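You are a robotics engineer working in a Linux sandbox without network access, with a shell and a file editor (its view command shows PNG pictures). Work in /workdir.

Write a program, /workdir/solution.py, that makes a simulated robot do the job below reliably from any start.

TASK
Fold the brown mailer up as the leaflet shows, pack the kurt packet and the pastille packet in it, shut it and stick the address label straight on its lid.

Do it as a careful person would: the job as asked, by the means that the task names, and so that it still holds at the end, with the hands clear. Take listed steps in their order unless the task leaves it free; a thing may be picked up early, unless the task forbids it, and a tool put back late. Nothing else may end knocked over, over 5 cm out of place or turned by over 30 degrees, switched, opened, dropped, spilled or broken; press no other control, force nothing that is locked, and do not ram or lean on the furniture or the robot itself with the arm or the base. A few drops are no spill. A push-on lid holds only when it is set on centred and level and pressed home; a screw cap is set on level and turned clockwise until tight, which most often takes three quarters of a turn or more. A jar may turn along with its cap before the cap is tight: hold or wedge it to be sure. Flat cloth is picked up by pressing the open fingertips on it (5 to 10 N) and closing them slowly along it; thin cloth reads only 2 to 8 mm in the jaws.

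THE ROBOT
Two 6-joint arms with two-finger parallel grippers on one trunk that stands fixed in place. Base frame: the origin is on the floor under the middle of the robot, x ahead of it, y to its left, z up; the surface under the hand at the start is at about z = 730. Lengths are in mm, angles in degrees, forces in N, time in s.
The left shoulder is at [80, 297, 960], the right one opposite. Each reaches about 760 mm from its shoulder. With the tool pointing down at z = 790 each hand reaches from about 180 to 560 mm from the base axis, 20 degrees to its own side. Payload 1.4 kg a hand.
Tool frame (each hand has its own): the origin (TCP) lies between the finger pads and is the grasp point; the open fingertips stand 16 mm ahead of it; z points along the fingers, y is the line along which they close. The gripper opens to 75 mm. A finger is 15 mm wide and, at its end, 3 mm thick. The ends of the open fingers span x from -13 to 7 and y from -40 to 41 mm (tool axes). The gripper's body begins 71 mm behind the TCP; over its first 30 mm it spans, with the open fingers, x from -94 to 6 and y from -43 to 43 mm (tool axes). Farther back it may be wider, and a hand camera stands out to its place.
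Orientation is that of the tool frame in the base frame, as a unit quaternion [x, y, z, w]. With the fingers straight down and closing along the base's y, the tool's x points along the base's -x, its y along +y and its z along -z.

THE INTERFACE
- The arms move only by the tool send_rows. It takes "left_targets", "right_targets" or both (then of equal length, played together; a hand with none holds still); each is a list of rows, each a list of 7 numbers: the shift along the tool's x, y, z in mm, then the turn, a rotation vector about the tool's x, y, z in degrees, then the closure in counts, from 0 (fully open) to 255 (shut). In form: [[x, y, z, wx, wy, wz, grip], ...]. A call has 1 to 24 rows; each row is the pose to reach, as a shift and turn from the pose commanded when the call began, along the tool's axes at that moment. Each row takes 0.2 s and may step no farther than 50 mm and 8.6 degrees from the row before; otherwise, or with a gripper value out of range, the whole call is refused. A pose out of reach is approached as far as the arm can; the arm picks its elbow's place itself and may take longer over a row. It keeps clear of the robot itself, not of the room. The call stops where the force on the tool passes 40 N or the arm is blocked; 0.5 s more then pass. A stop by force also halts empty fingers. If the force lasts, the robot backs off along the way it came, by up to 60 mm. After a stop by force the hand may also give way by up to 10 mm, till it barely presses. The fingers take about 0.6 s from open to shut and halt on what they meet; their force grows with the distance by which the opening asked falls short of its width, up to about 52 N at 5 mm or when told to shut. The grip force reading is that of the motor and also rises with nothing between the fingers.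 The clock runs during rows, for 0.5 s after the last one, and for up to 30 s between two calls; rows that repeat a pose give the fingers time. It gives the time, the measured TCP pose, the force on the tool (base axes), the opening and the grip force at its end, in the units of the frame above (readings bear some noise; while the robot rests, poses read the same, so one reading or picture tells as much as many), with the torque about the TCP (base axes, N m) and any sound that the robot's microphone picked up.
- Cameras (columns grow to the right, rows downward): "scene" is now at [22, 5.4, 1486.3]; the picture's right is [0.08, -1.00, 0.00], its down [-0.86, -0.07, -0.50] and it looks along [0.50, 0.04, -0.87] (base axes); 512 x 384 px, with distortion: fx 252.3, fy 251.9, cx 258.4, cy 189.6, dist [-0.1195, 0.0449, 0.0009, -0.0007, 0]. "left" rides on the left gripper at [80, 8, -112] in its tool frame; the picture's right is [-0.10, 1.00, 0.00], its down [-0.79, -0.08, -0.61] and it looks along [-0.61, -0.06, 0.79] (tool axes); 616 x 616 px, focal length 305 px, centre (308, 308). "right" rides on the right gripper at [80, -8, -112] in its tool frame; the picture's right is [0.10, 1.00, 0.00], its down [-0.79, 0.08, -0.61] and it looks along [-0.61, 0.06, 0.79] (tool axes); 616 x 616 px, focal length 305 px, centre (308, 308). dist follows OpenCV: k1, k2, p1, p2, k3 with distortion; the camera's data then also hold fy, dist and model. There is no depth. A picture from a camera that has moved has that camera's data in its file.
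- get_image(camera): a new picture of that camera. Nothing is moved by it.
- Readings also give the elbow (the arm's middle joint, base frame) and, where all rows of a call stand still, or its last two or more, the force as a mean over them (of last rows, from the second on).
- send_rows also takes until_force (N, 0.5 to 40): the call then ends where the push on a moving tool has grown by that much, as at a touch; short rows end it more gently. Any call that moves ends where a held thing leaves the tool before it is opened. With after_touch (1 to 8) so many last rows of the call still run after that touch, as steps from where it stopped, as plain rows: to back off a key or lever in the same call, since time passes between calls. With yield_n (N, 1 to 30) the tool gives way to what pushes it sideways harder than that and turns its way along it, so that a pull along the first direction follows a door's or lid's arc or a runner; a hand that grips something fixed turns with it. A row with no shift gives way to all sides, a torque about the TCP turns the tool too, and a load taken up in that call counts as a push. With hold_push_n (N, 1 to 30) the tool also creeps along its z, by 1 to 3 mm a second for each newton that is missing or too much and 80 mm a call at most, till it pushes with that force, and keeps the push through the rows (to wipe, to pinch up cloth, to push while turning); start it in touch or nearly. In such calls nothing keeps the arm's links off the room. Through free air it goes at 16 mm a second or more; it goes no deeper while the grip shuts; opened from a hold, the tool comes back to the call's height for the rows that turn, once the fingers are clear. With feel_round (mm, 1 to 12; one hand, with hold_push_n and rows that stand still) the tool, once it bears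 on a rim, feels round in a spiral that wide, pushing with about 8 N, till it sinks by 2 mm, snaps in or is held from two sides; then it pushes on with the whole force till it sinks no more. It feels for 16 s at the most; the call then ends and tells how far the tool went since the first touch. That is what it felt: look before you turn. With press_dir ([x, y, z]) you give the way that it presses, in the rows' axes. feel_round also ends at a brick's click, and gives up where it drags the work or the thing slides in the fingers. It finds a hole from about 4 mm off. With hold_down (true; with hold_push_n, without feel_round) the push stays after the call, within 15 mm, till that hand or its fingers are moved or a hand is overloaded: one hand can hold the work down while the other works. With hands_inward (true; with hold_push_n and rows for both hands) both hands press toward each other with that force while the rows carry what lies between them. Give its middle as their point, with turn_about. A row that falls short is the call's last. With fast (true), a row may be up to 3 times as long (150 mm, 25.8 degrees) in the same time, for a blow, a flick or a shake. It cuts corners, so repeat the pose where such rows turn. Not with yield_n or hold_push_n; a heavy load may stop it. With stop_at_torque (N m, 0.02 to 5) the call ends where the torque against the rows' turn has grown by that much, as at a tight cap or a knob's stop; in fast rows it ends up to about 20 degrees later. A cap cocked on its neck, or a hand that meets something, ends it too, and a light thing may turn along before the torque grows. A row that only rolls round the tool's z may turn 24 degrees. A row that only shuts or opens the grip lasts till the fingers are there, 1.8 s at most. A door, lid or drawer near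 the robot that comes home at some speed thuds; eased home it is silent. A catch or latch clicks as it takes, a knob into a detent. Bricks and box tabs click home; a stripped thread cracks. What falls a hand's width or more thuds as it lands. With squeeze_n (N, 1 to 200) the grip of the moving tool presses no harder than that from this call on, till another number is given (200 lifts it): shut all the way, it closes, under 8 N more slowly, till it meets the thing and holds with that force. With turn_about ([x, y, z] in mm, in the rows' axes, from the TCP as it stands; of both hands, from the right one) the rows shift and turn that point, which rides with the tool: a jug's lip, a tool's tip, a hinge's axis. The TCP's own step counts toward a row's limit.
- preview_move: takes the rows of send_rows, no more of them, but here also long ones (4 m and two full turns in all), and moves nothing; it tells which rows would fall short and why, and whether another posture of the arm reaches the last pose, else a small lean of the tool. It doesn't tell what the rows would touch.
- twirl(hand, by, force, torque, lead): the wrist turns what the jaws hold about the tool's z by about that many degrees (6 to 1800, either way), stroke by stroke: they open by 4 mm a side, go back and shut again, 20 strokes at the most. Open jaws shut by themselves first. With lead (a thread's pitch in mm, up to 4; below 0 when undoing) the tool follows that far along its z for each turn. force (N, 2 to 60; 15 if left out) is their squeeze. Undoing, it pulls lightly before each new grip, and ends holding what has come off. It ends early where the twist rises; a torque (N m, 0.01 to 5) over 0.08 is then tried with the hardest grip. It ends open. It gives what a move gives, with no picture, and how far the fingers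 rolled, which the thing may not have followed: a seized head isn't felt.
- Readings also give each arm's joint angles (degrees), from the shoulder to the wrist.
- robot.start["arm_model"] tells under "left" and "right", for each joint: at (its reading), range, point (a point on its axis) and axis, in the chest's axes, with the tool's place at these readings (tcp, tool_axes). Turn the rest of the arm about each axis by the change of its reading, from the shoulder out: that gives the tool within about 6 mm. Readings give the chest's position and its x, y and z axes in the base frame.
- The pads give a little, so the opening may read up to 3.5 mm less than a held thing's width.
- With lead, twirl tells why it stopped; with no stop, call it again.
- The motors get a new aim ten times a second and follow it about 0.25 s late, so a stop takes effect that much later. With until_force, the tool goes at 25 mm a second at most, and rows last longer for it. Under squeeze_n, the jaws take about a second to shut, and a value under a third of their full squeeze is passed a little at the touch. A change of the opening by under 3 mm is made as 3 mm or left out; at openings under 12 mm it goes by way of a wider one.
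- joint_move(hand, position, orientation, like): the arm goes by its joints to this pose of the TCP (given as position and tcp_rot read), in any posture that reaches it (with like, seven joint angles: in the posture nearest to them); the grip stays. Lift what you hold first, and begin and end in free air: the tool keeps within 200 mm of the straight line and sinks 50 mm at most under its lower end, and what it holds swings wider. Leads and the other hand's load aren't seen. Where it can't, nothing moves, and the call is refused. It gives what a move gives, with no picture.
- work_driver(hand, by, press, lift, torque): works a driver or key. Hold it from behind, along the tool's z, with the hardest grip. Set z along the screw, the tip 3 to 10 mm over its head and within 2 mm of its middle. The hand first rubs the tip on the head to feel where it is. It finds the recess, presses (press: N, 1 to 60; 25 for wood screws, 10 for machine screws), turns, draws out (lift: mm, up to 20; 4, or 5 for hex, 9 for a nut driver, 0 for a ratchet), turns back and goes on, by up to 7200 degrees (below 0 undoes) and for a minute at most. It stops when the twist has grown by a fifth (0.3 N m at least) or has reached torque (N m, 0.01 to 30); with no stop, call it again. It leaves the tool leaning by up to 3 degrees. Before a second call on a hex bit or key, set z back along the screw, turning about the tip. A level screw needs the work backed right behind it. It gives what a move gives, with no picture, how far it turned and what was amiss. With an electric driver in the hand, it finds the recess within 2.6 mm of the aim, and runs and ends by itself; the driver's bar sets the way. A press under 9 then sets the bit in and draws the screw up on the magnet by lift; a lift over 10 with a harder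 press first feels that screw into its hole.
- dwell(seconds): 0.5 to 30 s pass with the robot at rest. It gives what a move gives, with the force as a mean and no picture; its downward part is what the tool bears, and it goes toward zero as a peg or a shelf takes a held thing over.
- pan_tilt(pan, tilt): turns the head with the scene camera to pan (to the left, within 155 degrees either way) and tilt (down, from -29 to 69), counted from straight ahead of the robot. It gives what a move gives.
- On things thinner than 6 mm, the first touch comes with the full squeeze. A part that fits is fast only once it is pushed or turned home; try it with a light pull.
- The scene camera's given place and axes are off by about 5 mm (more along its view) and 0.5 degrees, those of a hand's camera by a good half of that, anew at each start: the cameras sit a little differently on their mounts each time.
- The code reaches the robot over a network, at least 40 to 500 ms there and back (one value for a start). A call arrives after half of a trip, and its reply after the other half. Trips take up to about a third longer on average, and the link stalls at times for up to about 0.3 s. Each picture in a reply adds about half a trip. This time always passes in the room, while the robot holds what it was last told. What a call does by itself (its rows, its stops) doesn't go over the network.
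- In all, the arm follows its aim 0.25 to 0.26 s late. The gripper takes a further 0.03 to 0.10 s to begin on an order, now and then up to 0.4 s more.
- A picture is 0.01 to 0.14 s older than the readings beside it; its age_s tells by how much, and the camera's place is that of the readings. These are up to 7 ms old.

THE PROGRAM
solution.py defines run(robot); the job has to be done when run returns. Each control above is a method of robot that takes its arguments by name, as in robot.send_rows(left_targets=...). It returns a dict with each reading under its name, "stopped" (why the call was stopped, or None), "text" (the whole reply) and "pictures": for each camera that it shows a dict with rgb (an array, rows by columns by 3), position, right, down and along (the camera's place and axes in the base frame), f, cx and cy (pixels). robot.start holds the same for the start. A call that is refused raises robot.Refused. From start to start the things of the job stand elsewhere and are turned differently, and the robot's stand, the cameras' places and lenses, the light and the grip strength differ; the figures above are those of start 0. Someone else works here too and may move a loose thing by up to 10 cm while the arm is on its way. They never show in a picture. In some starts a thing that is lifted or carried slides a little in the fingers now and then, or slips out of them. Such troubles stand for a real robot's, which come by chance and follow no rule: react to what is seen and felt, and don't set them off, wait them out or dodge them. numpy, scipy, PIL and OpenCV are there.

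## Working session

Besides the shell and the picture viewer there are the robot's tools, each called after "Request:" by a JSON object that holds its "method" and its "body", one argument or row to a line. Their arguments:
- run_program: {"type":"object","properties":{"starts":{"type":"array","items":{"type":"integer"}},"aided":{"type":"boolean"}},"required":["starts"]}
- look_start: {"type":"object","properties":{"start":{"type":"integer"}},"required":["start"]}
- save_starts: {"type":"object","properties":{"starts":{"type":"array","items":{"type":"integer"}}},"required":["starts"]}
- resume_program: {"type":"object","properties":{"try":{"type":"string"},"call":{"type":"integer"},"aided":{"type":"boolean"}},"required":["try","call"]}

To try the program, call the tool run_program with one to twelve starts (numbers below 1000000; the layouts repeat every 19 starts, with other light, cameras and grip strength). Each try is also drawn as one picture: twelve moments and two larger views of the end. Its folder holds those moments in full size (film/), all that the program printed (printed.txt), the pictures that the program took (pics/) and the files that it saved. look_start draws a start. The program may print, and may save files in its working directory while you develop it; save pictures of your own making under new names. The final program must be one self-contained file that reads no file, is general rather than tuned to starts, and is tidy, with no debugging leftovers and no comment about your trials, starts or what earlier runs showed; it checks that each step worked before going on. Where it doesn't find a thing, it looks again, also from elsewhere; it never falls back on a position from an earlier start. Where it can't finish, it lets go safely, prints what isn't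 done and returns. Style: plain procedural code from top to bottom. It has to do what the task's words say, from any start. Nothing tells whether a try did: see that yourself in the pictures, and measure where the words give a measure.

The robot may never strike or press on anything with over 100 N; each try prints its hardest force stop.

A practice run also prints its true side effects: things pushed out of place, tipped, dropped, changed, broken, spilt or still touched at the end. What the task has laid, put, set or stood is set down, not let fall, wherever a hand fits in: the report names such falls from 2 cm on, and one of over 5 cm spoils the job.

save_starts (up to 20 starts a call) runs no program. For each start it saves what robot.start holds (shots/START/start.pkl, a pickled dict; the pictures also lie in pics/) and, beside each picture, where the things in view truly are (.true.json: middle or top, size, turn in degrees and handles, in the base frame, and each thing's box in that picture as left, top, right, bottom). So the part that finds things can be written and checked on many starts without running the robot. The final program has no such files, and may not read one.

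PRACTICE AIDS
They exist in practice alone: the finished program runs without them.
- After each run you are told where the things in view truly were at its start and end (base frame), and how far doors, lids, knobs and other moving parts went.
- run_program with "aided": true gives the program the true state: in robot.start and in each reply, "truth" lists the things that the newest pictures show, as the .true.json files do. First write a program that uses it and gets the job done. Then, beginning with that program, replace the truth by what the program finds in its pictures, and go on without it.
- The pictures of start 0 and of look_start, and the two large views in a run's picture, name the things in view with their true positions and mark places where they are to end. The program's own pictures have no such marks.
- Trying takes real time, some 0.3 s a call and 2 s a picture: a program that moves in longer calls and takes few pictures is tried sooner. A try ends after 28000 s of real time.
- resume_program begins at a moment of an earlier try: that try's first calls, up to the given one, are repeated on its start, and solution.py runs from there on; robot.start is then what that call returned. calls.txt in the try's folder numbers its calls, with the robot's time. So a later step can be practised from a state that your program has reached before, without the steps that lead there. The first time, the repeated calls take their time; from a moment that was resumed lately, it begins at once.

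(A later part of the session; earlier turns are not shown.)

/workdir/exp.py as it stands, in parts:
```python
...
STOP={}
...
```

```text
truly, parts that move: brown mailer left inner wall turns from 90 (shut) to 0 (open) degrees: 0 at the start, 0 to 0 on the way, 0 at the end; brown mailer left wall top turns from 90 (shut) to 0 (open) degrees: 0 at the start, 0 to 0 on the way, 0 at the end; brown mailer left back ear turns from 90 (shut) to 0 (open) degrees: 0 at the start, -1.4 to 0.3 on the way, -1.4 at the end; brown mailer left outer wall turns from 90 (shut) to 0 (open) degrees: 0 at the start, 0 to 0.9 on the way, 0.2 at the end; brown mailer front wall turns from 90 (shut) to 0 (open) degrees: 0 at the start, 0 to 94 on the way, 51.2 at the end; brown mailer left lid wing turns from 90 (shut) to 0 (open) degrees: 0 at the start, 0 to 0.4 on the way, 0.3 at the end; brown mailer right front ear turns from 90 (shut) to 0 (open) degrees: -0 at the start, -1.4 to 88.9 on the way, 85.9 at the end; brown mailer left front ear turns from 90 (shut) to 0 (open) degrees: -0 at the start, -1.4 to 116.1 on the way, 93.6 at the end

start 219: the program ran to its end; ended at 571 s after 296 calls; force stops 1, the hardest at 40 N; side effects: none; picture: runs/065_start219/film.png
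truly, at the start (base frame, mm): brown mailer middle [356.0, 103.0, 731.0], turned -91.0 degrees; kurt packet middle [402.0, 444.0, 740.0], turned -34.0 degrees; brown mailer inside top [360.0, 103.0, 733.0], turned -91.0 degrees; pastille packet middle [514.0, 293.0, 739.0], turned 78.0 degrees; address label middle [439.0, -247.0, 805.0], turned -73.0 degrees; brown mailer right front ear middle [259.0, -19.0, 731.0], turned to -0.0 degrees (shut 90.0, open 0.0); brown mailer left inner wall middle [360.0, 302.0, 731.0], turned to 0.0 degrees (shut 90.0, open 0.0); brown mailer left wall top middle [359.0, 268.0, 731.0], turned to 0.0 degrees (shut 90.0, open 0.0); brown mailer right outer wall middle [353.0, -27.0, 731.0], turned to 0.0 degrees (shut 90.0, open 0.0); brown mailer front wall middle [260.0, 105.0, 731.0], turned to 0.0 degrees (shut 90.0, open 0.0); brown mailer left outer wall middle [359.0, 233.0, 731.0], turned to 0.0 degrees (shut 90.0, open 0.0); brown mailer right wall top middle [352.0, -62.0, 731.0], turned to 0.0 degrees (shut 90.0, open 0.0); brown mailer left front ear middle [264.0, 228.0, 731.0], turned to -0.0 degrees (shut 90.0, open 0.0); brown mailer right inner wall middle [351.0, -96.0, 731.0], turned to 0.0 degrees (shut 90.0, open 0.0); brown mailer left back ear middle [453.0, 224.0, 731.0], turned to 0.0 degrees (shut 90.0, open 0.0); brown mailer right back ear middle [447.0, -23.0, 731.0], turned to 0.0 degrees (shut 90.0, open 0.0)
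truly, at the end (base frame, mm): brown mailer middle [437.0, 41.0, 731.0], turned -97.0 degrees; kurt packet middle [367.0, 467.0, 740.0], turned -32.0 degrees; brown mailer inside top [441.0, 41.0, 733.0], turned -97.0 degrees; pastille packet middle [520.0, 487.0, 739.0], turned 87.0 degrees; address label middle [438.0, -247.0, 805.0], turned -73.0 degrees; brown mailer right inner wall middle [415.0, -137.0, 791.0], turned to 0.4 degrees (shut 90.0, open 0.0); brown mailer right wall top middle [418.0, -110.0, 771.0], turned to 0.3 degrees (shut 90.0, open 0.0); brown mailer left wall top middle [453.0, 176.0, 786.0], turned to 33.9 degrees (shut 90.0, open 0.0); brown mailer left inner wall middle [450.0, 148.0, 803.0], turned to 66.4 degrees (shut 90.0, open 0.0); brown mailer right front ear middle [376.0, -49.0, 770.0], turned to 86.1 degrees (shut 90.0, open 0.0); brown mailer right outer wall middle [422.0, -82.0, 750.0], turned to 35.9 degrees (shut 90.0, open 0.0); label feeder middle [470.0, -237.0, 767.0], turned -73.0 degrees; brown mailer right back ear middle [487.0, -63.0, 773.0], turned to 85.4 degrees (shut 90.0, open 0.0); brown mailer left outer wall middle [451.0, 157.0, 757.0], turned to 54.2 degrees (shut 90.0, open 0.0); brown mailer left front ear middle [400.0, 142.0, 770.0], turned to 89.9 degrees (shut 90.0, open 0.0); brown mailer left back ear middle [511.0, 129.0, 773.0], turned to 87.2 degrees (shut 90.0, open 0.0)
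truly, parts that move: brown mailer right front ear turns from 90 (shut) to 0 (open) degrees: -0 at the start, -1.3 to 100.3 on the way, 86.1 at the end; brown mailer left inner wall turns from 90 (shut) to 0 (open) degrees: 0 at the start, 0 to 123.2 on the way, 66.4 at the end; brown mailer left wall top turns from 90 (shut) to 0 (open) degrees: 0 at the start, 0 to 68 on the way, 33.9 at the end; brown mailer right outer wall turns from 90 (shut) to 0 (open) degrees: 0 at the start, 0 to 40.9 on the way, 35.9 at the end; brown mailer front wall turns from 90 (shut) to 0 (open) degrees: 0 at the start, 0 to 94.2 on the way, 67.6 at the end; brown mailer left outer wall turns from 90 (shut) to 0 (open) degrees: 0 at the start, -0.4 to 99.5 on the way, 54.2 at the end; brown mailer right wall top turns from 90 (shut) to 0 (open) degrees: 0 at the start, 0 to 1.3 on the way, 0.3 at the end; brown mailer left front ear turns from 90 (shut) to 0 (open) degrees: -0 at the start, -1.3 to 160 on the way, 89.9 at the end

start 220: the program ran to its end; ended at 351 s after 197 calls; force stops 0; side effects: none; picture: runs/065_start220/film.png
truly, at the start (base frame, mm): brown mailer middle [418.0, -147.0, 731.0], turned -11.0 degrees; kurt packet middle [328.0, 293.0, 740.0], turned -153.0 degrees; brown mailer inside top [419.0, -143.0, 733.0], turned -11.0 degrees; pastille packet middle [469.0, 277.0, 739.0], turned 4.0 degrees; address label middle [314.0, -393.0, 805.0], turned -55.0 degrees; brown mailer left front ear middle [279.0, -216.0, 731.0], turned to -0.0 degrees (shut 90.0, open 0.0); brown mailer front wall middle [401.0, -240.0, 731.0], turned to 0.0 degrees (shut 90.0, open 0.0); label feeder middle [341.0, -375.0, 767.0], turned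 -55.0 degrees; brown mailer left outer wall middle [291.0, -122.0, 731.0], turned to 0.0 degrees (shut 90.0, open 0.0); brown mailer left wall top middle [256.0, -116.0, 731.0], turned to 0.0 degrees (shut 90.0, open 0.0); brown mailer left inner wall middle [223.0, -110.0, 731.0], turned to 0.0 degrees (shut 90.0, open 0.0); brown mailer left lid wing middle [345.0, 61.0, 731.0], turned to 0.0 degrees (shut 90.0, open 0.0); brown mailer left back ear middle [314.0, -31.0, 731.0], turned to 0.0 degrees (shut 90.0, open 0.0); brown mailer right front ear middle [522.0, -262.0, 731.0], turned to -0.0 degrees (shut 90.0, open 0.0); brown mailer back wall middle [436.0, -53.0, 731.0], turned to -0.0 degrees (shut 90.0, open 0.0); brown mailer right outer wall middle [546.0, -171.0, 731.0], turned to 0.0 degrees (shut 90.0, open 0.0)
truly, at the end (base frame, mm): brown mailer middle [407.0, -25.0, 732.0], turned -91.0 degrees; kurt packet middle [326.0, 413.0, 740.0], turned -128.0 degrees; brown mailer inside top [411.0, -26.0, 733.0], turned -91.0 degrees; pastille packet middle [515.0, 379.0, 739.0], turned 36.0 degrees; address label middle [314.0, -393.0, 805.0], turned -55.0 degrees; brown mailer right front ear middle [330.0, -120.0, 772.0], turned to 86.6 degrees (shut 90.0, open 0.0); brown mailer front wall middle [316.0, -23.0, 748.0], turned to 31.0 degrees (shut 90.0, open 0.0); brown mailer right outer wall middle [404.0, -149.0, 750.0], turned to 36.6 degrees (shut 90.0, open 0.0); brown mailer right wall top middle [403.0, -177.0, 771.0], turned to 1.1 degrees (shut 90.0, open 0.0); brown mailer right inner wall middle [403.0, -204.0, 792.0], turned to 0.5 degrees (shut 90.0, open 0.0); brown mailer right back ear middle [476.0, -125.0, 772.0], turned to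 83.6 degrees (shut 90.0, open 0.0); brown mailer left inner wall middle [412.0, 174.0, 732.0], turned to 0.1 degrees (shut 90.0, open 0.0); brown mailer left front ear middle [334.0, 72.0, 772.0], turned to 88.7 degrees (shut 90.0, open 0.0); brown mailer left wall top middle [411.0, 139.0, 732.0], turned to 0.1 degrees (shut 90.0, open 0.0); brown mailer back wall middle [497.0, -28.0, 750.0], turned to 36.1 degrees (shut 90.0, open 0.0); brown mailer left outer wall middle [410.0, 104.0, 732.0], turned to -0.0 degrees (shut 90.0, open 0.0)
truly, parts that move: brown mailer left front ear turns from 90 (shut) to 0 (open) degrees: -0 at the start, -1.2 to 121.1 on the way, 88.7 at the end; brown mailer front wall turns from 90 (shut) to 0 (open) degrees: 0 at the start, 0 to 95 on the way, 31 at the end; brown mailer left outer wall turns from 90 (shut) to 0 (open) degrees: 0 at the start, 0 to 0.9 on the way, -0 at the end; brown mailer left wall top turns from 90 (shut) to 0 (open) degrees: 0 at the start, 0 to 0.1 on the way, 0.1 at the end; brown mailer left inner wall turns from 90 (shut) to 0 (open) degrees: 0 at the start, 0 to 0.1 on the way, 0.1 at the end; brown mailer left lid wing turns from 90 (shut) to 0 (open) degrees: 0 at the start, 0 to 0.2 on the way, 0.2 at the end; brown mailer left back ear turns from 90 (shut) to 0 (open) degrees: 0 at the start, 0 to 84.6 on the way, 84.4 at the end; brown mailer right front ear turns from 90 (shut) to 0 (open) degrees: -0 at the start, -1.2 to 95.4 on the way, 86.6 at the end

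start 225: the program ran to its end; ended at 655 s after 373 calls; force stops 1, the hardest at 40 N; side effects: none; picture: runs/065_start225/film.png
truly, at the start (base frame, mm): brown mailer middle [424.0, 29.0, 731.0], turned -109.0 degrees; kurt packet middle [562.0, 293.0, 740.0], turned 125.0 degrees; brown mailer inside top [427.0, 28.0, 733.0], turned -109.0 degrees; pastille packet middle [414.0, 303.0, 739.0], turned -20.0 degrees; address label middle [301.0, -404.0, 805.0], turned -74.0 degrees; brown mailer right front ear middle [294.0, -56.0, 731.0], turned to -0.0 degrees (shut 90.0, open 0.0); brown mailer right outer wall middle [381.0, -93.0, 731.0], turned to 0.0 degrees (shut 90.0, open 0.0); brown mailer right wall top middle [369.0, -126.0, 731.0], turned to 0.0 degrees (shut 90.0, open 0.0); brown mailer right inner wall middle [358.0, -159.0, 731.0], turned to 0.0 degrees (shut 90.0, open 0.0); brown mailer front wall middle [334.0, 61.0, 731.0], turned to 0.0 degrees (shut 90.0, open 0.0); brown mailer right back ear middle [472.0, -119.0, 731.0], turned to 0.0 degrees (shut 90.0, open 0.0); brown mailer back wall middle [514.0, -3.0, 731.0], turned to -0.0 degrees (shut 90.0, open 0.0); brown mailer right lid wing middle [567.0, -138.0, 731.0], turned to 0.0 degrees (shut 90.0, open 0.0); brown mailer left front ear middle [376.0, 177.0, 731.0], turned to -0.0 degrees (shut 90.0, open 0.0); brown mailer left outer wall middle [467.0, 152.0, 731.0], turned to 0.0 degrees (shut 90.0, open 0.0); brown mailer lid middle [602.0, -34.0, 731.0], turned to -0.0 degrees (shut 90.0, open 0.0)
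truly, at the end (base frame, mm): brown mailer middle [423.0, 41.0, 731.0], turned -44.0 degrees; address label middle [301.0, -404.0, 805.0], turned -74.0 degrees; label feeder middle [333.0, -395.0, 767.0], turned -74.0 degrees
truly, parts that move: brown mailer right front ear turns from 90 (shut) to 0 (open) degrees: -0 at the start, -1.3 to 94.7 on the way, 89.6 at the end; brown mailer right outer wall turns from 90 (shut) to 0 (open) degrees: 0 at the start, -0.7 to 90.4 on the way, 89.6 at the end; brown mailer right wall top turns from 90 (shut) to 0 (open) degrees: 0 at the start, -22.6 to 99.3 on the way, 85.2 at the end; brown mailer right inner wall turns from 90 (shut) to 0 (open) degrees: 0 at the start, -34 to 107 on the way, 94.2 at the end; brown mailer front wall turns from 90 (shut) to 0 (open) degrees: 0 at the start, 0 to 95.4 on the way, 91.2 at the end; brown mailer right back ear turns from 90 (shut) to 0 (open) degrees: 0 at the start, 0 to 92.7 on the way, 89.6 at the end; brown mailer back wall turns from 90 (shut) to 0 (open) degrees: -0 at the start, -0 to 91.2 on the way, 91.2 at the end; brown mailer right lid wing turns from 90 (shut) to 0 (open) degrees: 0 at the start, -0.7 to 100.5 on the way, 88.4 at the end

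start 227: the program ran to its end; ended at 586 s after 326 calls; force stops 0; side effects: none; picture: runs/065_start227/film.png
truly, at the start (base frame, mm): brown mailer middle [443.0, 67.0, 731.0], turned -123.0 degrees; kurt packet middle [291.0, 396.0, 740.0], turned -94.0 degrees; brown mailer inside top [446.0, 65.0, 733.0], turned -123.0 degrees; pastille packet middle [337.0, 253.0, 739.0], turned 94.0 degrees; address label middle [480.0, -373.0, 805.0], turned -71.0 degrees; brown mailer left front ear middle [432.0, 222.0, 731.0], turned to -0.0 degrees (shut 90.0, open 0.0); brown mailer front wall middle [363.0, 119.0, 731.0], turned to 0.0 degrees (shut 90.0, open 0.0); brown mailer right inner wall middle [333.0, -99.0, 731.0], turned to 0.0 degrees (shut 90.0, open 0.0); brown mailer right wall top middle [352.0, -71.0, 731.0], turned to 0.0 degrees (shut 90.0, open 0.0); brown mailer right front ear middle [296.0, 15.0, 731.0], turned to -0.0 degrees (shut 90.0, open 0.0); brown mailer right outer wall middle [371.0, -42.0, 731.0], turned to 0.0 degrees (shut 90.0, open 0.0); brown mailer left outer wall middle [514.0, 175.0, 731.0], turned to 0.0 degrees (shut 90.0, open 0.0); brown mailer left wall top middle [533.0, 204.0, 731.0], turned to 0.0 degrees (shut 90.0, open 0.0); brown mailer left inner wall middle [552.0, 233.0, 731.0], turned to 0.0 degrees (shut 90.0, open 0.0); brown mailer right back ear middle [453.0, -88.0, 731.0], turned to 0.0 degrees (shut 90.0, open 0.0); brown mailer left back ear middle [589.0, 118.0, 731.0], turned to 0.0 degrees (shut 90.0, open 0.0)
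truly, at the end (base frame, mm): address label middle [473.0, 25.0, 794.0], turned -91.0 degrees; label feeder middle [512.0, -362.0, 767.0], turned -71.0 degrees
truly, parts that move: brown mailer left front ear turns from 90 (shut) to 0 (open) degrees: -0 at the start, -1.3 to 94.4 on the way, 89.6 at the end; brown mailer front wall turns from 90 (shut) to 0 (open) degrees: 0 at the start, 0 to 94.8 on the way, 89.3 at the end; brown mailer right inner wall turns from 90 (shut) to 0 (open) degrees: 0 at the start, 0 to 110.7 on the way, 98 at the end; brown mailer right wall top turns from 90 (shut) to 0 (open) degrees: 0 at the start, -0.1 to 99.5 on the way, 81.3 at the end; brown mailer right front ear turns from 90 (shut) to 0 (open) degrees: -0 at the start, -1.3 to 91.4 on the way, 89.6 at the end; brown mailer right outer wall turns from 90 (shut) to 0 (open) degrees: 0 at the start, -0.2 to 90.4 on the way, 89.6 at the end; brown mailer left outer wall turns from 90 (shut) to 0 (open) degrees: 0 at the start, -0.1 to 90.4 on the way, 89.6 at the end; brown mailer left wall top turns from 90 (shut) to 0 (open) degrees: 0 at the start, 0 to 99.4 on the way, 87.1 at the end

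start 209: the program ran to its end; ended at 556 s after 279 calls; force stops 0; side effects: none; picture: runs/065_start209/film.png
truly, at the start (base frame, mm): brown mailer middle [418.0, 52.0, 731.0], turned -132.0 degrees; kurt packet middle [549.0, 519.0, 740.0], turned 119.0 degrees; brown mailer inside top [421.0, 49.0, 733.0], turned -132.0 degrees; pastille packet middle [305.0, 373.0, 739.0], turned 162.0 degrees; address label middle [431.0, -371.0, 805.0], turned -67.0 degrees; label feeder middle [462.0, -358.0, 767.0], turned -67.0 degrees; brown mailer left front ear middle [429.0, 207.0, 731.0], turned to -0.0 degrees (shut 90.0, open 0.0); brown mailer front wall middle [347.0, 115.0, 731.0], turned to 0.0 degrees (shut 90.0, open 0.0); brown mailer left outer wall middle [504.0, 149.0, 731.0], turned to 0.0 degrees (shut 90.0, open 0.0); brown mailer left wall top middle [527.0, 175.0, 731.0], turned to 0.0 degrees (shut 90.0, open 0.0); brown mailer right front ear middle [265.0, 22.0, 731.0], turned to -0.0 degrees (shut 90.0, open 0.0); brown mailer left inner wall middle [550.0, 201.0, 731.0], turned to 0.0 degrees (shut 90.0, open 0.0); brown mailer right outer wall middle [332.0, -45.0, 731.0], turned to 0.0 degrees (shut 90.0, open 0.0); brown mailer left back ear middle [570.0, 82.0, 731.0], turned to 0.0 degrees (shut 90.0, open 0.0); brown mailer back wall middle [490.0, -11.0, 731.0], turned to -0.0 degrees (shut 90.0, open 0.0); brown mailer right wall top middle [309.0, -71.0, 731.0], turned to 0.0 degrees (shut 90.0, open 0.0)
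truly, at the end (base frame, mm): brown mailer middle [441.0, -111.0, 732.0], turned -90.0 degrees; kurt packet middle [549.0, 519.0, 740.0], turned 119.0 degrees; brown mailer inside top [445.0, -111.0, 733.0], turned -90.0 degrees; pastille packet middle [305.0, 373.0, 739.0], turned 162.0 degrees; address label middle [431.0, -371.0, 805.0], turned -67.0 degrees; brown mailer right inner wall middle [441.0, -278.0, 805.0], turned to 0.8 degrees (shut 90.0, open 0.0); brown mailer right wall top middle [441.0, -255.0, 779.0], turned to 1.0 degrees (shut 90.0, open 0.0); brown mailer right front ear middle [389.0, -216.0, 770.0], turned to 68.5 degrees (shut 90.0, open 0.0); brown mailer right outer wall middle [441.0, -231.0, 754.0], turned to 46.0 degrees (shut 90.0, open 0.0); brown mailer left wall top middle [440.0, 23.0, 788.0], turned to 16.9 degrees (shut 90.0, open 0.0); label feeder middle [462.0, -358.0, 767.0], turned -67.0 degrees; brown mailer left inner wall middle [440.0, -1.0, 809.0], turned to 70.2 degrees (shut 90.0, open 0.0); brown mailer right back ear middle [504.0, -209.0, 773.0], turned to 82.2 degrees (shut 90.0, open 0.0); brown mailer left outer wall middle [440.0, 5.0, 758.0], turned to 57.0 degrees (shut 90.0, open 0.0); brown mailer left front ear middle [391.0, -14.0, 771.0], turned to 86.0 degrees (shut 90.0, open 0.0); brown mailer right lid wing middle [591.0, -221.0, 825.0], turned to 0.2 degrees (shut 90.0, open 0.0)
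truly, parts that move: brown mailer left front ear turns from 90 (shut) to 0 (open) degrees: -0 at the start, -0.5 to 120.5 on the way, 86 at the end; brown mailer front wall turns from 90 (shut) to 0 (open) degrees: 0 at the start, 0 to 95.8 on the way, 66.6 at the end; brown mailer left outer wall turns from 90 (shut) to 0 (open) degrees: 0 at the start, -0.5 to 99.3 on the way, 57 at the end; brown mailer left wall top turns from 90 (shut) to 0 (open) degrees: 0 at the start, -0.6 to 62.6 on the way, 16.9 at the end; brown mailer right front ear turns from 90 (shut) to 0 (open) degrees: -0 at the start, -0.5 to 94.5 on the way, 68.5 at the end; brown mailer left inner wall turns from 90 (shut) to 0 (open) degrees: 0 at the start, -0.5 to 124.4 on the way, 70.2 at the end; brown mailer right outer wall turns from 90 (shut) to 0 (open) degrees: 0 at the start, -0.2 to 49.5 on the way, 46 at the end; brown mailer left back ear turns from 90 (shut) to 0 (open) degrees: 0 at the start, 0 to 131.9 on the way, 85.5 at the end

start 210: the program ran to its end; ended at 301 s after 173 calls; force stops 2, the hardest at 40 N; side effects: none; picture: runs/065_start210/film.png
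truly, at the start (base frame, mm): brown mailer middle [367.0, 29.0, 731.0], turned -131.0 degrees; kurt packet middle [306.0, 308.0, 740.0], turned -124.0 degrees; brown mailer inside top [370.0, 26.0, 733.0], turned -131.0 degrees; pastille packet middle [486.0, 340.0, 739.0], turned -49.0 degrees; address label middle [361.0, -331.0, 805.0], turned -74.0 degrees; brown mailer right outer wall middle [282.0, -69.0, 731.0], turned to 0.0 degrees (shut 90.0, open 0.0); brown mailer right back ear middle [358.0, -126.0, 731.0], turned to 0.0 degrees (shut 90.0, open 0.0); brown mailer right wall top middle [259.0, -96.0, 731.0], turned to 0.0 degrees (shut 90.0, open 0.0); brown mailer right inner wall middle [237.0, -122.0, 731.0], turned to 0.0 degrees (shut 90.0, open 0.0); brown mailer back wall middle [440.0, -34.0, 731.0], turned to -0.0 degrees (shut 90.0, open 0.0); brown mailer right front ear middle [215.0, -3.0, 731.0], turned to -0.0 degrees (shut 90.0, open 0.0); brown mailer left front ear middle [377.0, 184.0, 731.0], turned to -0.0 degrees (shut 90.0, open 0.0); brown mailer right lid wing middle [439.0, -180.0, 731.0], turned to 0.0 degrees (shut 90.0, open 0.0); brown mailer front wall middle [296.0, 91.0, 731.0], turned to 0.0 degrees (shut 90.0, open 0.0); brown mailer lid middle [510.0, -96.0, 731.0], turned to -0.0 degrees (shut 90.0, open 0.0); brown mailer left outer wall middle [453.0, 127.0, 731.0], turned to 0.0 degrees (shut 90.0, open 0.0)
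truly, at the end (base frame, mm): brown mailer middle [434.0, 70.0, 732.0], turned -91.0 degrees; kurt packet middle [352.0, 414.0, 740.0], turned -113.0 degrees; brown mailer inside top [438.0, 70.0, 733.0], turned -91.0 degrees; pastille packet middle [476.0, 439.0, 739.0], turned -50.0 degrees; address label middle [361.0, -331.0, 805.0], turned -75.0 degrees; brown mailer front wall middle [358.0, 71.0, 760.0], turned to 67.7 degrees (shut 90.0, open 0.0); brown mailer left front ear middle [359.0, 195.0, 759.0], turned to -1.1 degrees (shut 90.0, open 0.0); brown mailer left outer wall middle [435.0, 200.0, 732.0], turned to 0.5 degrees (shut 90.0, open 0.0); brown mailer right front ear middle [384.0, -26.0, 770.0], turned to 86.0 degrees (shut 90.0, open 0.0); brown mailer left wall top middle [435.0, 235.0, 732.0], turned to -0.0 degrees (shut 90.0, open 0.0); brown mailer right inner wall middle [432.0, -129.0, 732.0], turned to -0.4 degrees (shut 90.0, open 0.0); brown mailer back wall middle [523.0, 70.0, 750.0], turned to 36.8 degrees (shut 90.0, open 0.0); brown mailer left inner wall middle [436.0, 270.0, 732.0], turned to -0.0 degrees (shut 90.0, open 0.0); brown mailer left back ear middle [523.0, 193.0, 750.0], turned to 0.3 degrees (shut 90.0, open 0.0); brown mailer right wall top middle [432.0, -94.0, 732.0], turned to -0.3 degrees (shut 90.0, open 0.0); label feeder middle [393.0, -322.0, 767.0], turned -75.0 degrees
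truly, parts that move: brown mailer right outer wall turns from 90 (shut) to 0 (open) degrees: 0 at the start, -0.3 to 0.6 on the way, 0.4 at the end; brown mailer right back ear turns from 90 (shut) to 0 (open) degrees: 0 at the start, 0 to 86.1 on the way, 85.6 at the end; brown mailer right wall top turns from 90 (shut) to 0 (open) degrees: 0 at the start, -0.9 to 0.2 on the way, -0.3 at the end; brown mailer right inner wall turns from 90 (shut) to 0 (open) degrees: 0 at the start, -0.7 to 0 on the way, -0.4 at the end; brown mailer back wall turns from 90 (shut) to 0 (open) degrees: -0 at the start, -0.1 to 51.7 on the way, 36.8 at the end; brown mailer right front ear turns from 90 (shut) to 0 (open) degrees: -0 at the start, -1.2 to 93.7 on the way, 86 at the end; brown mailer left front ear turns from 90 (shut) to 0 (open) degrees: -0 at the start, -1.2 to 0.3 on the way, -1.1 at the end; brown mailer right lid wing turns from 90 (shut) to 0 (open) degrees: 0 at the start, 0 to 0.4 on the way, 0.3 at the end

start 216: the program ran to its end; ended at 704 s after 283 calls; force stops 1, the hardest at 40 N; side effects: none; picture: runs/065_start216/film.png
truly, at the start (base frame, mm): brown mailer middle [516.0, -15.0, 731.0], turned 89.0 degrees; kurt packet middle [331.0, 389.0, 740.0], turned 134.0 degrees; brown mailer inside top [512.0, -15.0, 733.0], turned 89.0 degrees; pastille packet middle [338.0, 219.0, 739.0], turned -111.0 degrees; address label middle [314.0, -317.0, 805.0], turned -108.0 degrees; brown mailer left lid wing middle [323.0, -121.0, 731.0], turned to 0.0 degrees (shut 90.0, open 0.0); brown mailer right lid wing middle [328.0, 100.0, 731.0], turned to 0.0 degrees (shut 90.0, open 0.0); brown mailer lid middle [326.0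, -11.0, 731.0], turned to -0.0 degrees (shut 90.0, open 0.0); brown mailer left back ear middle [419.0, -137.0, 731.0], turned to 0.0 degrees (shut 90.0, open 0.0); brown mailer right back ear middle [425.0, 111.0, 731.0], turned to 0.0 degrees (shut 90.0, open 0.0); brown mailer tuck flap middle [236.0, -9.0, 731.0], turned to -0.0 degrees (shut 90.0, open 0.0); brown mailer back wall middle [420.0, -13.0, 731.0], turned to -0.0 degrees (shut 90.0, open 0.0); brown mailer right inner wall middle [520.0, 184.0, 731.0], turned to 0.0 degrees (shut 90.0, open 0.0); brown mailer right wall top middle [520.0, 150.0, 731.0], turned to 0.0 degrees (shut 90.0, open 0.0); label feeder middle [346.0, -328.0, 767.0], turned -108.0 degrees; brown mailer right outer wall middle [519.0, 115.0, 731.0], turned to 0.0 degrees (shut 90.0, open 0.0)
truly, at the end (base frame, mm): brown mailer middle [417.0, -39.0, 731.0], turned -91.0 degrees; kurt packet middle [331.0, 389.0, 740.0], turned 134.0 degrees; brown mailer inside top [421.0, -40.0, 733.0], turned -91.0 degrees; pastille packet middle [470.0, 409.0, 739.0], turned -123.0 degrees; address label middle [314.0, -317.0, 805.0], turned -108.0 degrees; brown mailer right inner wall middle [413.0, -222.0, 787.0], turned to 0.3 degrees (shut 90.0, open 0.0); brown mailer left wall top middle [420.0, 96.0, 786.0], turned to 30.6 degrees (shut 90.0, open 0.0); brown mailer left inner wall middle [419.0, 69.0, 803.0], turned to 69.2 degrees (shut 90.0, open 0.0); brown mailer right wall top middle [414.0, -193.0, 768.0], turned to 0.2 degrees (shut 90.0, open 0.0); label feeder middle [346.0, -328.0, 767.0], turned -108.0 degrees; brown mailer right front ear middle [366.0, -135.0, 770.0], turned to 86.2 degrees (shut 90.0, open 0.0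); brown mailer left outer wall middle [419.0, 78.0, 757.0], turned to 53.8 degrees (shut 90.0, open 0.0); brown mailer right outer wall middle [414.0, -164.0, 749.0], turned to 33.1 degrees (shut 90.0, open 0.0); brown mailer left front ear middle [370.0, 58.0, 770.0], turned to 86.1 degrees (shut 90.0, open 0.0); brown mailer left back ear middle [482.0, 56.0, 773.0], turned to 85.4 degrees (shut 90.0, open 0.0); brown mailer right back ear middle [478.0, -139.0, 773.0], turned to 83.4 degrees (shut 90.0, open 0.0)
truly, parts that move: brown mailer left lid wing turns from 90 (shut) to 0 (open) degrees: 0 at the start, -1.2 to 1.4 on the way, -1.2 at the end; brown mailer right lid wing turns from 90 (shut) to 0 (open) degrees: 0 at the start, -0.7 to 1.1 on the way, -0.6 at the end; brown mailer lid turns from 90 (shut) to 0 (open) degrees: -0 at the start, -1.8 to 25.6 on the way, -0.7 at the end; brown mailer left back ear turns from 90 (shut) to 0 (open) degrees: 0 at the start, 0 to 148.6 on the way, 85.4 at the end; brown mailer right back ear turns from 90 (shut) to 0 (open) degrees: 0 at the start, 0 to 94.5 on the way, 83.4 at the end; brown mailer tuck flap turns from 90 (shut) to 0 (open) degrees: -0 at the start, -0.9 to 6.4 on the way, -0.9 at the end; brown mailer back wall turns from 90 (shut) to 0 (open) degrees: -0 at the start, -0 to 91.2 on the way, 89.8 at the end; brown mailer right inner wall turns from 90 (shut) to 0 (open) degrees: 0 at the start, -0.1 to 1.4 on the way, 0.3 at the end

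start 218: the program ran to its end; ended at 779 s after 362 calls; force stops 0; side effects: none; picture: runs/065_start218/film.png
truly, at the start (base frame, mm): brown mailer middle [459.0, -32.0, 731.0], turned 139.0 degrees; kurt packet middle [446.0, 298.0, 740.0], turned -68.0 degrees; brown mailer inside top [456.0, -35.0, 733.0], turned 139.0 degrees; pastille packet middle [685.0, 240.0, 739.0], turned 7.0 degrees; address label middle [534.0, -424.0, 805.0], turned -60.0 degrees; brown mailer lid middle [334.0, -175.0, 731.0], turned to -0.0 degrees (shut 90.0, open 0.0); brown mailer back wall middle [396.0, -104.0, 731.0], turned to -0.0 degrees (shut 90.0, open 0.0); brown mailer left lid wing middle [417.0, -249.0, 731.0], turned to 0.0 degrees (shut 90.0, open 0.0); brown mailer tuck flap middle [275.0, -243.0, 731.0], turned to -0.0 degrees (shut 90.0, open 0.0); brown mailer right lid wing middle [250.0, -103.0, 731.0], turned to 0.0 degrees (shut 90.0, open 0.0); brown mailer left back ear middle [490.0, -184.0, 731.0], turned to 0.0 degrees (shut 90.0, open 0.0); brown mailer right back ear middle [304.0, -22.0, 731.0], turned to 0.0 degrees (shut 90.0, open 0.0); brown mailer left outer wall middle [557.0, -118.0, 731.0], turned to 0.0 degrees (shut 90.0, open 0.0); brown mailer right outer wall middle [361.0, 53.0, 731.0], turned to 0.0 degrees (shut 90.0, open 0.0); brown mailer left wall top middle [583.0, -140.0, 731.0], turned to 0.0 degrees (shut 90.0, open 0.0); brown mailer right wall top middle [335.0, 76.0, 731.0], turned to 0.0 degrees (shut 90.0, open 0.0)
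truly, at the end (base frame, mm): brown mailer middle [463.0, 120.0, 731.0], turned -110.0 degrees; kurt packet middle [459.0, 397.0, 740.0], turned -90.0 degrees; brown mailer inside top [467.0, 119.0, 733.0], turned -110.0 degrees; pastille packet middle [685.0, 240.0, 739.0], turned 7.0 degrees; address label middle [534.0, -424.0, 805.0], turned -60.0 degrees; label feeder middle [563.0, -408.0, 767.0], turned -60.0 degrees
truly, parts that move: brown mailer lid turns from 90 (shut) to 0 (open) degrees: -0 at the start, -1.9 to 22.9 on the way, -1.1 at the end; brown mailer back wall turns from 90 (shut) to 0 (open) degrees: -0 at the start, -0 to 88.6 on the way, 88.1 at the end; brown mailer left lid wing turns from 90 (shut) to 0 (open) degrees: 0 at the start, 0 to 1.2 on the way, 0.8 at the end; brown mailer tuck flap turns from 90 (shut) to 0 (open) degrees: -0 at the start, -0.6 to 6.9 on the way, -0.3 at the end; brown mailer right lid wing turns from 90 (shut) to 0 (open) degrees: 0 at the start, -1.5 to 0.2 on the way, -1.1 at the end; brown mailer left back ear turns from 90 (shut) to 0 (open) degrees: 0 at the start, 0 to 152.7 on the way, 89.6 at the end; brown mailer right back ear turns from 90 (shut) to 0 (open) degrees: 0 at the start, 0 to 94.4 on the way, 84.3 at the end; brown mailer left outer wall turns from 90 (shut) to 0 (open) degrees: 0 at the start, -0.2 to 124.9 on the way, 89.6 at the end

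start 224: the program ran to its end; ended at 635 s after 357 calls; force stops 1, the hardest at 40 N; side effects: none; picture: runs/065_start224/film.png
truly, at the start (base frame, mm): brown mailer middle [391.0, -62.0, 731.0], turned 131.0 degrees; kurt packet middle [325.0, 248.0, 740.0], turned 111.0 degrees; brown mailer inside top [388.0, -65.0, 733.0], turned 131.0 degrees; pastille packet middle [374.0, 454.0, 739.0], turned -32.0 degrees; address label middle [295.0, -416.0, 805.0], turned -111.0 degrees; brown mailer back wall middle [319.0, -125.0, 731.0], turned to -0.0 degrees (shut 90.0, open 0.0); brown mailer lid middle [248.0, -187.0, 731.0], turned to -0.0 degrees (shut 90.0, open 0.0); brown mailer right inner wall middle [260.0, 88.0, 731.0], turned to 0.0 degrees (shut 90.0, open 0.0); brown mailer right wall top middle [282.0, 62.0, 731.0], turned to 0.0 degrees (shut 90.0, open 0.0); brown mailer right back ear middle [238.0, -31.0, 731.0], turned to 0.0 degrees (shut 90.0, open 0.0); brown mailer right outer wall middle [305.0, 36.0, 731.0], turned to 0.0 degrees (shut 90.0, open 0.0); brown mailer left back ear middle [401.0, -217.0, 731.0], turned to 0.0 degrees (shut 90.0, open 0.0); brown mailer right lid wing middle [174.0, -104.0, 731.0], turned to 0.0 degrees (shut 90.0, open 0.0); brown mailer left lid wing middle [320.0, -271.0, 731.0], turned to 0.0 degrees (shut 90.0, open 0.0); brown mailer right front ear middle [380.0, 93.0, 731.0], turned to -0.0 degrees (shut 90.0, open 0.0); brown mailer tuck flap middle [180.0, -246.0, 731.0], turned to -0.0 degrees (shut 90.0, open 0.0)
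truly, at the end (base frame, mm): address label middle [463.0, 35.0, 794.0], turned -86.0 degrees; label feeder middle [325.0, -428.0, 767.0], turned -111.0 degrees
truly, parts that move: brown mailer back wall turns from 90 (shut) to 0 (open) degrees: -0 at the start, -0 to 91.2 on the way, 91 at the end; brown mailer lid turns from 90 (shut) to 0 (open) degrees: -0 at the start, -0.1 to 91.1 on the way, 91.1 at the end; brown mailer right inner wall turns from 90 (shut) to 0 (open) degrees: 0 at the start, 0 to 109.6 on the way, 96.5 at the end; brown mailer right wall top turns from 90 (shut) to 0 (open) degrees: 0 at the start, 0 to 99.6 on the way, 82.8 at the end; brown mailer right back ear turns from 90 (shut) to 0 (open) degrees: 0 at the start, 0 to 92.6 on the way, 89.6 at the end; brown mailer right outer wall turns from 90 (shut) to 0 (open) degrees: 0 at the start, -0.6 to 90.4 on the way, 89.6 at the end; brown mailer left back ear turns from 90 (shut) to 0 (open) degrees: 0 at the start, 0 to 90 on the way, 89.6 at the end; brown mailer right lid wing turns from 90 (shut) to 0 (open) degrees: 0 at the start, -1.5 to 96.5 on the way, 89 at the end
```

```bash
cd /workdir; cat > sm.sh <<'E'
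cd /workdir; for d in runs/$1_*; do echo "${d#*start}: $(grep -a -E 'CHECKPOINT|FAILED|GAVE|TEXT.*stopped' $d/log.txt | sed -E 's/CHECKPOINT ([a-zA-Z]*) ([0-9]*).*/\1\2/; s/ *TEXT ([0-9]*).*row ([0-9]*) \((.).*\): (.{22}).*/STOP\1\3/; s/ *FAILED/!/' | tr -d "'" | tr '\n' ' ')"; done
E
sh sm.sh 065
```

```text
209: ready140 front196 back226 carry245 sideR288 shift302 sideL345 ! lock STOP476r ! lock ! lock GAVE UP a side wall would not lock 555.1 None 
210: ready135 front191 back221 carry240 STOP267r ! {right outer: 0} STOP276r ! {right outer: 0} ! {right outer: -1} GAVE UP a side wall stays down 300.7 None 
212: ready115 front191 back223 carry242 sideR286 shift301 sideL346 lockL395 lockR441 pack494 STOP504l ! {left wing: 71, right wing: 82, lid: 2} GAVE UP the wings are not between the walls 509.5 None 
213: ready141 front197 back228 carry247 sideR291 shift306 sideL351 ! lock ! lock STOP554r ! lock GAVE UP a side wall would not lock 559.8 None 
214: ready144 front199 back228 carry246 sideR288 shift302 ! {left front ear: 0, left back ear: -3} ! {left front ear: 0, left back ear: -3} ! {left front ear: 0, left back ear: -3} GAVE UP an ear stays out 368.9 None 
216: ready172 front281 back319 carry342 sideR394 shift412 sideL464 ! lock STOP609l ! lock ! lock GAVE UP a side wall would not lock 701.1 None 
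218: ready151 front207 back239 carry258 sideR302 shift317 sideL362 ! lock STOP469l ! lock lockL557 ! lock ! lock ! lock GAVE UP a side wall would not lock 778.3 None 
219: ready169 front224 back254 carry272 sideR314 shift328 sideL370 ! lock STOP494l ! lock ! lock GAVE UP a side wall would not lock 570.4 None 
220: ready114 front168 back197 carry216 sideR257 shift271 ! {left outer: 0} ! {left outer: 0} ! {left outer: 0} GAVE UP a side wall stays down 350.2 None 
224: STOP87r ready130 front184 back213 carry231 sideR273 shift286 sideL327 lockL375 lockR416 STOP431l STOP472l pack503 wings535 curl550 shut568 label634 
225: ready142 front195 back225 carry242 sideR283 shift297 sideL338 lockL384 STOP443l ! lock STOP468r ! lock lockR514 pack562 wings593 ! {tuck: 17} ! {tuck: 17} curl630 ! {lid: 63, tuck: 59} GAVE UP the lid is not shut 655.2 None 
227: ready116 front170 back199 carry216 sideR257 shift270 sideL311 lockL357 lockR398 pack456 wings487 curl502 shut521 label585 
```

```bash
cd /workdir; cat > tr.sh <<'E'
# tr.sh RUN_START from to : trace and log lines between times
d=/workdir/runs/$1; awk -v a=$2 -v b=$3 '$1>=a && $1<=b' $d/trace.txt | grep -v " look " | sed 's/,73[12],/,/;s/,0 / /;s/ box / b/' | cut -c1-${4:-200}
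E
echo 227; sh tr.sh 065_start227 311 357; echo 209; sh tr.sh 065_start209 345 412; echo 213; sh tr.sh 065_start213 351 385
```

```text
227
315.5 take_front L -53,-83,83 o-3,-8,-3 f-1,1,2 w60 R 96,58,115 o-1,0,3 f0,0,4 w36 b429,-30,-92 B0
317.4 take_front L -53,-63,46 o2,5,5 f-4,-7,2 w2 b432,-35,735,-92,2 F91 feL87 feR87 oL38
322.2 hold_ends R 95,55,63 o0,1,1 f2,-4,2 w2 L -53,-63,42 o0,5,1 f-4,-6,3 w3 b432,-33,-92 B38 F92 beR93 feL88 feR88
326.4 hold_ends R 93,10,38 o-1,3,5 f1,1,15 w2 b432,-33,-92 B87 beL85 beR90
327.4 hold_ends R 94,10,38 o-1,3,5 f1,2,16 w2 L -53,-63,42 o0,5 f-3,-10,3 w2 b432,-33,-92,0 
329.6 hold_ends L -72,-53,104 o5,10,7 f1,-1,-2 w49 b432,-33,-92 beL0
333.1 roll_over L -251,-19,41 o-2,-6,-2 f-1,0,2 w29 b432,-33,-92 feL0 lid3 oL0
340.9 roll_over L -97,-20,21 o3,-7,-2 f5,5,6 w8 R 93,11,41 o5,0,2 f-1,4 w2 b429,-38,733,-93,1 B0 F0 beL90 feL90 iL108 lid0 oL90 tL72
344.3 drop_tabs L -99,-19,10 o5,-4,-4 f-2,0,14 w18 b429,-36,-94,1 feR87 iL99 tL81
346.1 drop_tabs L -91,-41,99 o4,3,3 f-2,-2,-3 w27 b429,-30,-94,1 beR88 feR85 iL98
348.5 seat_tabs L -100,-15,94 o0,-1,3 f-6,-11,-1 w40 b429,-30,733,-94,1 
351.7 seat_tabs L -98,-13,119 o2,1,-2 f-1,-1,-3 w40 b429,-30,733,-94,1 beL0 iL92 tL88
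354.3 lock_left_side R 91,-23,165 o-6,5,10 f2,2,-4 w30 b429,-30,-94 beL90 beR0 feR84 lid2 oR0
356.9 lock_left_side L -201,-36,150 o-2,1 f0,10,0 w40 R 203,-25,150 o2,1,0 f-1,-8,-2 w30 b429,-30,-94,0 beL0 beR86 lid0 oR37
209
350.1 take_front L -52,-79,85 o-3,-5,-2 f0,1,3 w60 R 96,62,113 o0,1,1 f0,1,3 w35 b434,-34,-90 B0
352.2 take_front L -53,-62,48 o4,6,6 f-4,-8,2 w2 b438,-42,734,-90,2 F91 feL87 feR87 oL38
357.1 hold_ends R 91,60,64 o0,2,2 f-1,1,5 w2 L -51,-62,44 o2,5,3 f-4,-7,4 w3 b437,-39,-90 B41 F92 beR92 feL88 feR88
361.4 hold_ends R 90,11,33 o-2,0,1 f0,0,15 w2 b437,-39,-90 B92 beL88 beR88
362.4 hold_ends R 90,11,33 o-2,0 f1,-1,14 w2 L -52,-62,44 o2,5,3 f-2,-5,4 w2 b437,-39,-90,0 
364.7 hold_ends L -71,-50,104 o7,12,7 f-1,-2,-2 w49 b437,-39,-90 beL0 oL0
368.4 roll_over L -249,-22,39 o2,-6,-4 f-2,0,2 w29 b437,-39,-90 feL0
376.9 roll_over L -97,-18,18 o4,-6,-5 f4,4,2 w8 R 92,11,39 o4,-2 f-2,3,0 w2 b435,-43,733,-90,1 B0 F0 beL90 beR90 feL90 feR90 iL124 oL90 tL55
380.3 drop_tabs L -98,-19,21 o9,-2,7 f-1,1,18 w14 b437,-44,-92,1 beR88 feR88 iL122 tL57
383.8 drop_tabs L -99,-21,20 o14,-4,6 f-2,0,18 w16 b437,-49,-92 beR90 feR90 tL58
387.3 drop_tabs L -102,-22,21 o17,-4,7 f1,1,18 w20 b437,-55,-92 beR91 feR91 iL120 tL59
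389.5 drop_tabs L -97,-36,96 o1,4 f-1,0,-4 w28 b433,-36,733,-90,1 beL0 beR89 feL88 feR88 iL71 oL52 tL33 wL-2
392.6 roll_over L -249,-17,41 o0,-5,-2 f0,1,2 w31 b434,-36,733,-90,1 B91 F91 feL0 iL0 lid-2 wL0
401.1 roll_over L -97,-21,10 o4,-9,-13 f6,6 w8 R 93,12,43 o5,-4,-2 f-2,2,1 w2 b433,-43,735,-91,2 B0 beL90 feL90 feR89 iL123 lid0 oL90 tL57
404.6 drop_tabs L -99,-21,14 o6,-7 f-1,1,16 w18 b434,-41,735,-92,2 F0 beR88 feR88 iL120 tL60
408.1 drop_tabs L -100,-21,14 o13,-8 f-1,0,16 w19 b433,-49,733,-92,1 beR89 feR89
411.6 drop_tabs L -101,-21,17 o19,-8,3 f-4,-3,19 w20 b432,-57,-92,1 beR90 feR91
213
355.8 take_front L -54,-80,82 o-3,-5,-4 f1,0,3 w60 R 95,58,113 o-1,1,1 f-1,-1,2 w36 b432,-27,-90 B0 beL0
357.9 take_front L -54,-65,48 o3,7,6 f-2,-6,2 w2 b438,-35,735,-91,2 F90 feL87 oL39
362.6 hold_ends R 92,52,61 o1,1,-1 f-1,2,3 w2 L -54,-65,43 o2,6,2 f-1,-3,3 w3 b438,-32,-90 B39 F92 beR94 feL88 feR88
367.0 hold_ends R 95,8,27 o6,-4,-6 f-1,4,10 w3 b435,-33,-92 B0 beL88 beR88
368.1 hold_ends R 95,7,26 o5,-4,-6 f0,3,10 w3 L -54,-65,43 o1,5,1 f-3,-7,4 w2 b435,-33,-92 
370.4 hold_ends L -73,-55,104 o4,10,7 f0,-3,-3 w49 b434,-32,-92 B92 beL0 oL0
374.3 roll_over L -252,-24,41 o1,-2,-3 f-1,1,4 w29 b434,-32,-92 feL0 oL39
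382.4 roll_over L -98,-21,16 o7,-9,-7 f7,5,4 w8 R 89,12,36 o6,-5,-3 f-1,3 w3 b429,-39,734,-92,1 B0 F83 beL90 beR95 feL90 feR94 iL109 oL90 tL71
```

```bash
cd /workdir; for s in 209 213 216 218 219 212 224 225 227; do echo "== $s"; grep -a -E "pinched|cocked|seated|CHECKPOINT lock|FAILED lock" runs/065_start$s/log.txt | grep -av LAB | awk '/FAILED/{n++} n<1 || /CHECK/' | sed -E 's/  +/ /g; s/ boxtilt.*//; s/\[ /[/' | awk '/cocked/{c++; if(c>1) next} /pinched/{c=0} {print}' | head -9; done
```

```text
== 209
 pinched l t376.9 o90.5 t54.7 i124.4 F88.0 B88.0 tab x91.5 z5.2 tip [-101 -13 18] tilt -1 w8.5 g34
 cocked l t380.3 o90.5 t57.0 i122.4 F88.0 B88.0 tab x91.6 z5.0 tip [-102 -15 21] tilt 10 w14.7 g43
 pinched l t401.1 o90.5 t56.9 i122.6 F91.3 B88.0 tab x91.8 z5.0 tip [-101 -16 10] tilt -1 w8.5 g52
 cocked l t404.6 o90.4 t60.0 i119.6 F88.0 B88.0 tab x91.7 z4.7 tip [-103 -16 14] tilt 11 w18.2 g8
== 213
 pinched l t382.4 o89.9 t71.0 i109.2 F83.4 B88.0 tab x91.8 z3.5 tip [-99 -21 16] tilt -1 w8.4 g52
 cocked l t385.9 o90.4 t70.9 i109.2 F83.5 B88.0 tab x91.7 z3.4 tip [-101 -19 12] tilt 11 w17.6 g8
 pinched l t407.0 o89.4 t31.1 i111.4 F88.0 B77.9 tab x56.2 z20.7 tip [-90 5 41] tilt -3 w27.6 g44
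 cocked l t410.5 o90.6 t40.5 i113.6 F88.0 B79.8 tab x65.9 z12.5 tip [-91 4 39] tilt 6 w23.6 g44
== 216
 pinched l t499.4 o89.8 t73.8 i106.4 F88.4 B88.0 tab x91.7 z3.2 tip [-95 -18 22] tilt -1 w8.6 g44
 cocked l t503.2 o90.4 t78.8 i101.5 F88.1 B88.0 tab x91.7 z2.5 tip [-96 -18 9] tilt 12 w18.0 g7
 pinched l t525.6 o90.0 t74.5 i105.7 F86.0 B88.0 tab x91.7 z3.1 tip [-94 -13 8] tilt -1 w8.6 g50
 cocked l t529.4 o90.4 t74.6 i105.6 F88.0 B88.0 tab x91.7 z3.0 tip [-95 -10 13] tilt 11 w18.5 g9
== 218
 pinched l t393.9 o90.0 t70.1 i110.0 F88.0 B88.0 tab x91.7 z3.6 tip [-101 -16 21] tilt -1 w8.7 g38
 cocked l t397.4 o90.4 t77.5 i102.8 F88.0 B88.0 tab x91.7 z2.7 tip [-103 -13 7] tilt 11 w18.0 g7
 pinched l t418.0 o90.0 t74.2 i106.1 F88.0 B88.0 tab x91.8 z3.1 tip [-101 -11 9] tilt -1 w8.4 g50
 cocked l t421.5 o90.4 t74.5 i105.7 F88.0 B88.0 tab x91.7 z3.0 tip [-103 -7 11] tilt 11 w18.3 g8
CHECKPOINT lockL 557.1
== 219
 pinched l t398.7 o90.4 t63.9 i108.6 F88.0 B88.0 tab x83.6 z4.7 tip [-100 -23 62] tilt -3 w6.4 g50
 cocked l t402.1 o85.3 t44.7 i92.6 F88.0 B88.0 tab x52.3 z26.8 tip [-102 -25 54] tilt 11 w18.0 g1
 pinched l t422.0 o90.4 t60.4 i119.2 F90.8 B88.0 tab x91.6 z4.6 tip [-98 -24 15] tilt -2 w8.4 g50
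 cocked l t425.4 o90.4 t60.9 i118.7 F90.8 B88.0 tab x91.6 z4.6 tip [-100 -24 15] tilt 11 w18.6 g10
== 212
 pinched l t377.9 o89.9 t71.4 i108.7 F88.0 B88.0 tab x91.7 z3.4 tip [-99 -28 23] tilt -1 w8.6 g50
 cocked l t381.4 o90.4 t81.6 i98.7 F88.0 B88.0 tab x91.6 z2.2 tip [-100 -26 11] tilt 12 w18.1 g7
 seated l t389.4 o89.5 t86.6 i92.8 F88.0 B88.0 tab x90.6 z1.7 tip [-99 -21 118] tilt -1 w40.1 g0
CHECKPOINT lockL 395.9
 pinched r t418.8 o89.9 t70.8 i109.3 F87.1 B89.0 tab x91.7 z3.5 tip [93 -22 23] tilt -0 w8.6 g50
 cocked r t422.9 o90.4 t79.7 i100.7 F87.7 B89.0 tab x91.7 z2.4 tip [95 -19 7] tilt 10 w15.6 g50
 seated r t430.8 o89.6 t84.0 i95.3 F89.0 B89.0 tab x90.5 z2.0 tip [102 -15 118] tilt -1 w39.5 g0
CHECKPOINT lockR 441.0
== 224
 pinched l t358.1 o89.9 t72.6 i107.6 F88.0 B88.0 tab x91.7 z3.3 tip [-98 -9 22] tilt -1 w8.5 g56
 cocked l t361.5 o90.4 t82.0 i98.4 F88.0 B88.0 tab x91.7 z2.1 tip [-100 -6 10] tilt 11 w18.0 g6
 seated l t368.9 o89.6 t82.1 i97.1 F88.0 B88.0 tab x90.4 z2.2 tip [-99 -5 118] tilt -2 w40.1 g0
CHECKPOINT lockL 375.1
 pinched r t396.2 o89.9 t70.5 i109.6 F88.0 B89.0 tab x91.7 z3.5 tip [94 -6 23] tilt -1 w8.5 g56
 cocked r t399.6 o90.4 t82.3 i98.1 F87.0 B89.0 tab x91.7 z2.1 tip [96 -5 8] tilt 11 w18.0 g6
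 seated r t407.0 o89.6 t82.6 i96.7 F87.0 B89.0 tab x90.5 z2.2 tip [101 0 119] tilt -2 w39.8 g0
CHECKPOINT lockR 416.2
== 225
 pinched l t367.9 o90.0 t71.8 i108.3 F88.0 B88.0 tab x91.7 z3.4 tip [-99 -15 24] tilt 0 w8.4 g60
 cocked l t371.4 o90.4 t80.7 i99.7 F88.0 B88.0 tab x91.7 z2.3 tip [-100 -14 9] tilt 11 w17.8 g7
 seated l t378.7 o89.6 t84.7 i94.7 F88.0 B88.0 tab x90.6 z1.9 tip [-101 -11 116] tilt -1 w39.9 g0
CHECKPOINT lockL 384.9
 pinched r t417.1 o36.5 t0.5 i0.6 F87.6 B87.0 tab x204.6 z81.8 tip [353 -94 178] tilt 13 w0.0 g45
 cocked r t418.4 o36.5 t0.5 i0.6 F87.6 B87.0 tab x204.6 z81.8 tip [351 -88 179] tilt 11 w12.9 g0
 pinched r t432.7 o36.5 t0.5 i0.6 F87.6 B87.0 tab x204.6 z81.8 tip [377 -38 149] tilt 13 w0.0 g45
 cocked r t434.0 o36.5 t0.5 i0.6 F87.6 B87.0 tab x204.6 z81.8 tip [375 -35 149] tilt 12 w12.9 g0
CHECKPOINT lockR 514.0
== 227
 pinched l t340.9 o89.9 t72.0 i108.1 F88.0 B88.0 tab x91.7 z3.4 tip [-96 -16 21] tilt -1 w8.4 g58
 cocked l t344.3 o90.4 t81.2 i99.2 F88.0 B88.0 tab x91.7 z2.2 tip [-99 -14 10] tilt 12 w18.1 g8
 seated l t351.7 o89.5 t87.7 i91.6 F88.0 B88.0 tab x90.4 z1.6 tip [-98 -9 119] tilt -1 w40.1 g0
CHECKPOINT lockL 357.9
 pinched r t378.5 o90.0 t69.4 i110.7 F88.8 B89.0 tab x91.8 z3.7 tip [96 -11 21] tilt -0 w8.4 g58
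 cocked r t381.9 o90.4 t80.3 i100.1 F87.0 B89.0 tab x91.7 z2.3 tip [98 -8 9] tilt 11 w17.9 g7
 seated r t389.2 o89.6 t80.9 i98.3 F87.0 B89.0 tab x90.4 z2.4 tip [101 -3 119] tilt -2 w39.7 g0
CHECKPOINT lockR 398.4
```

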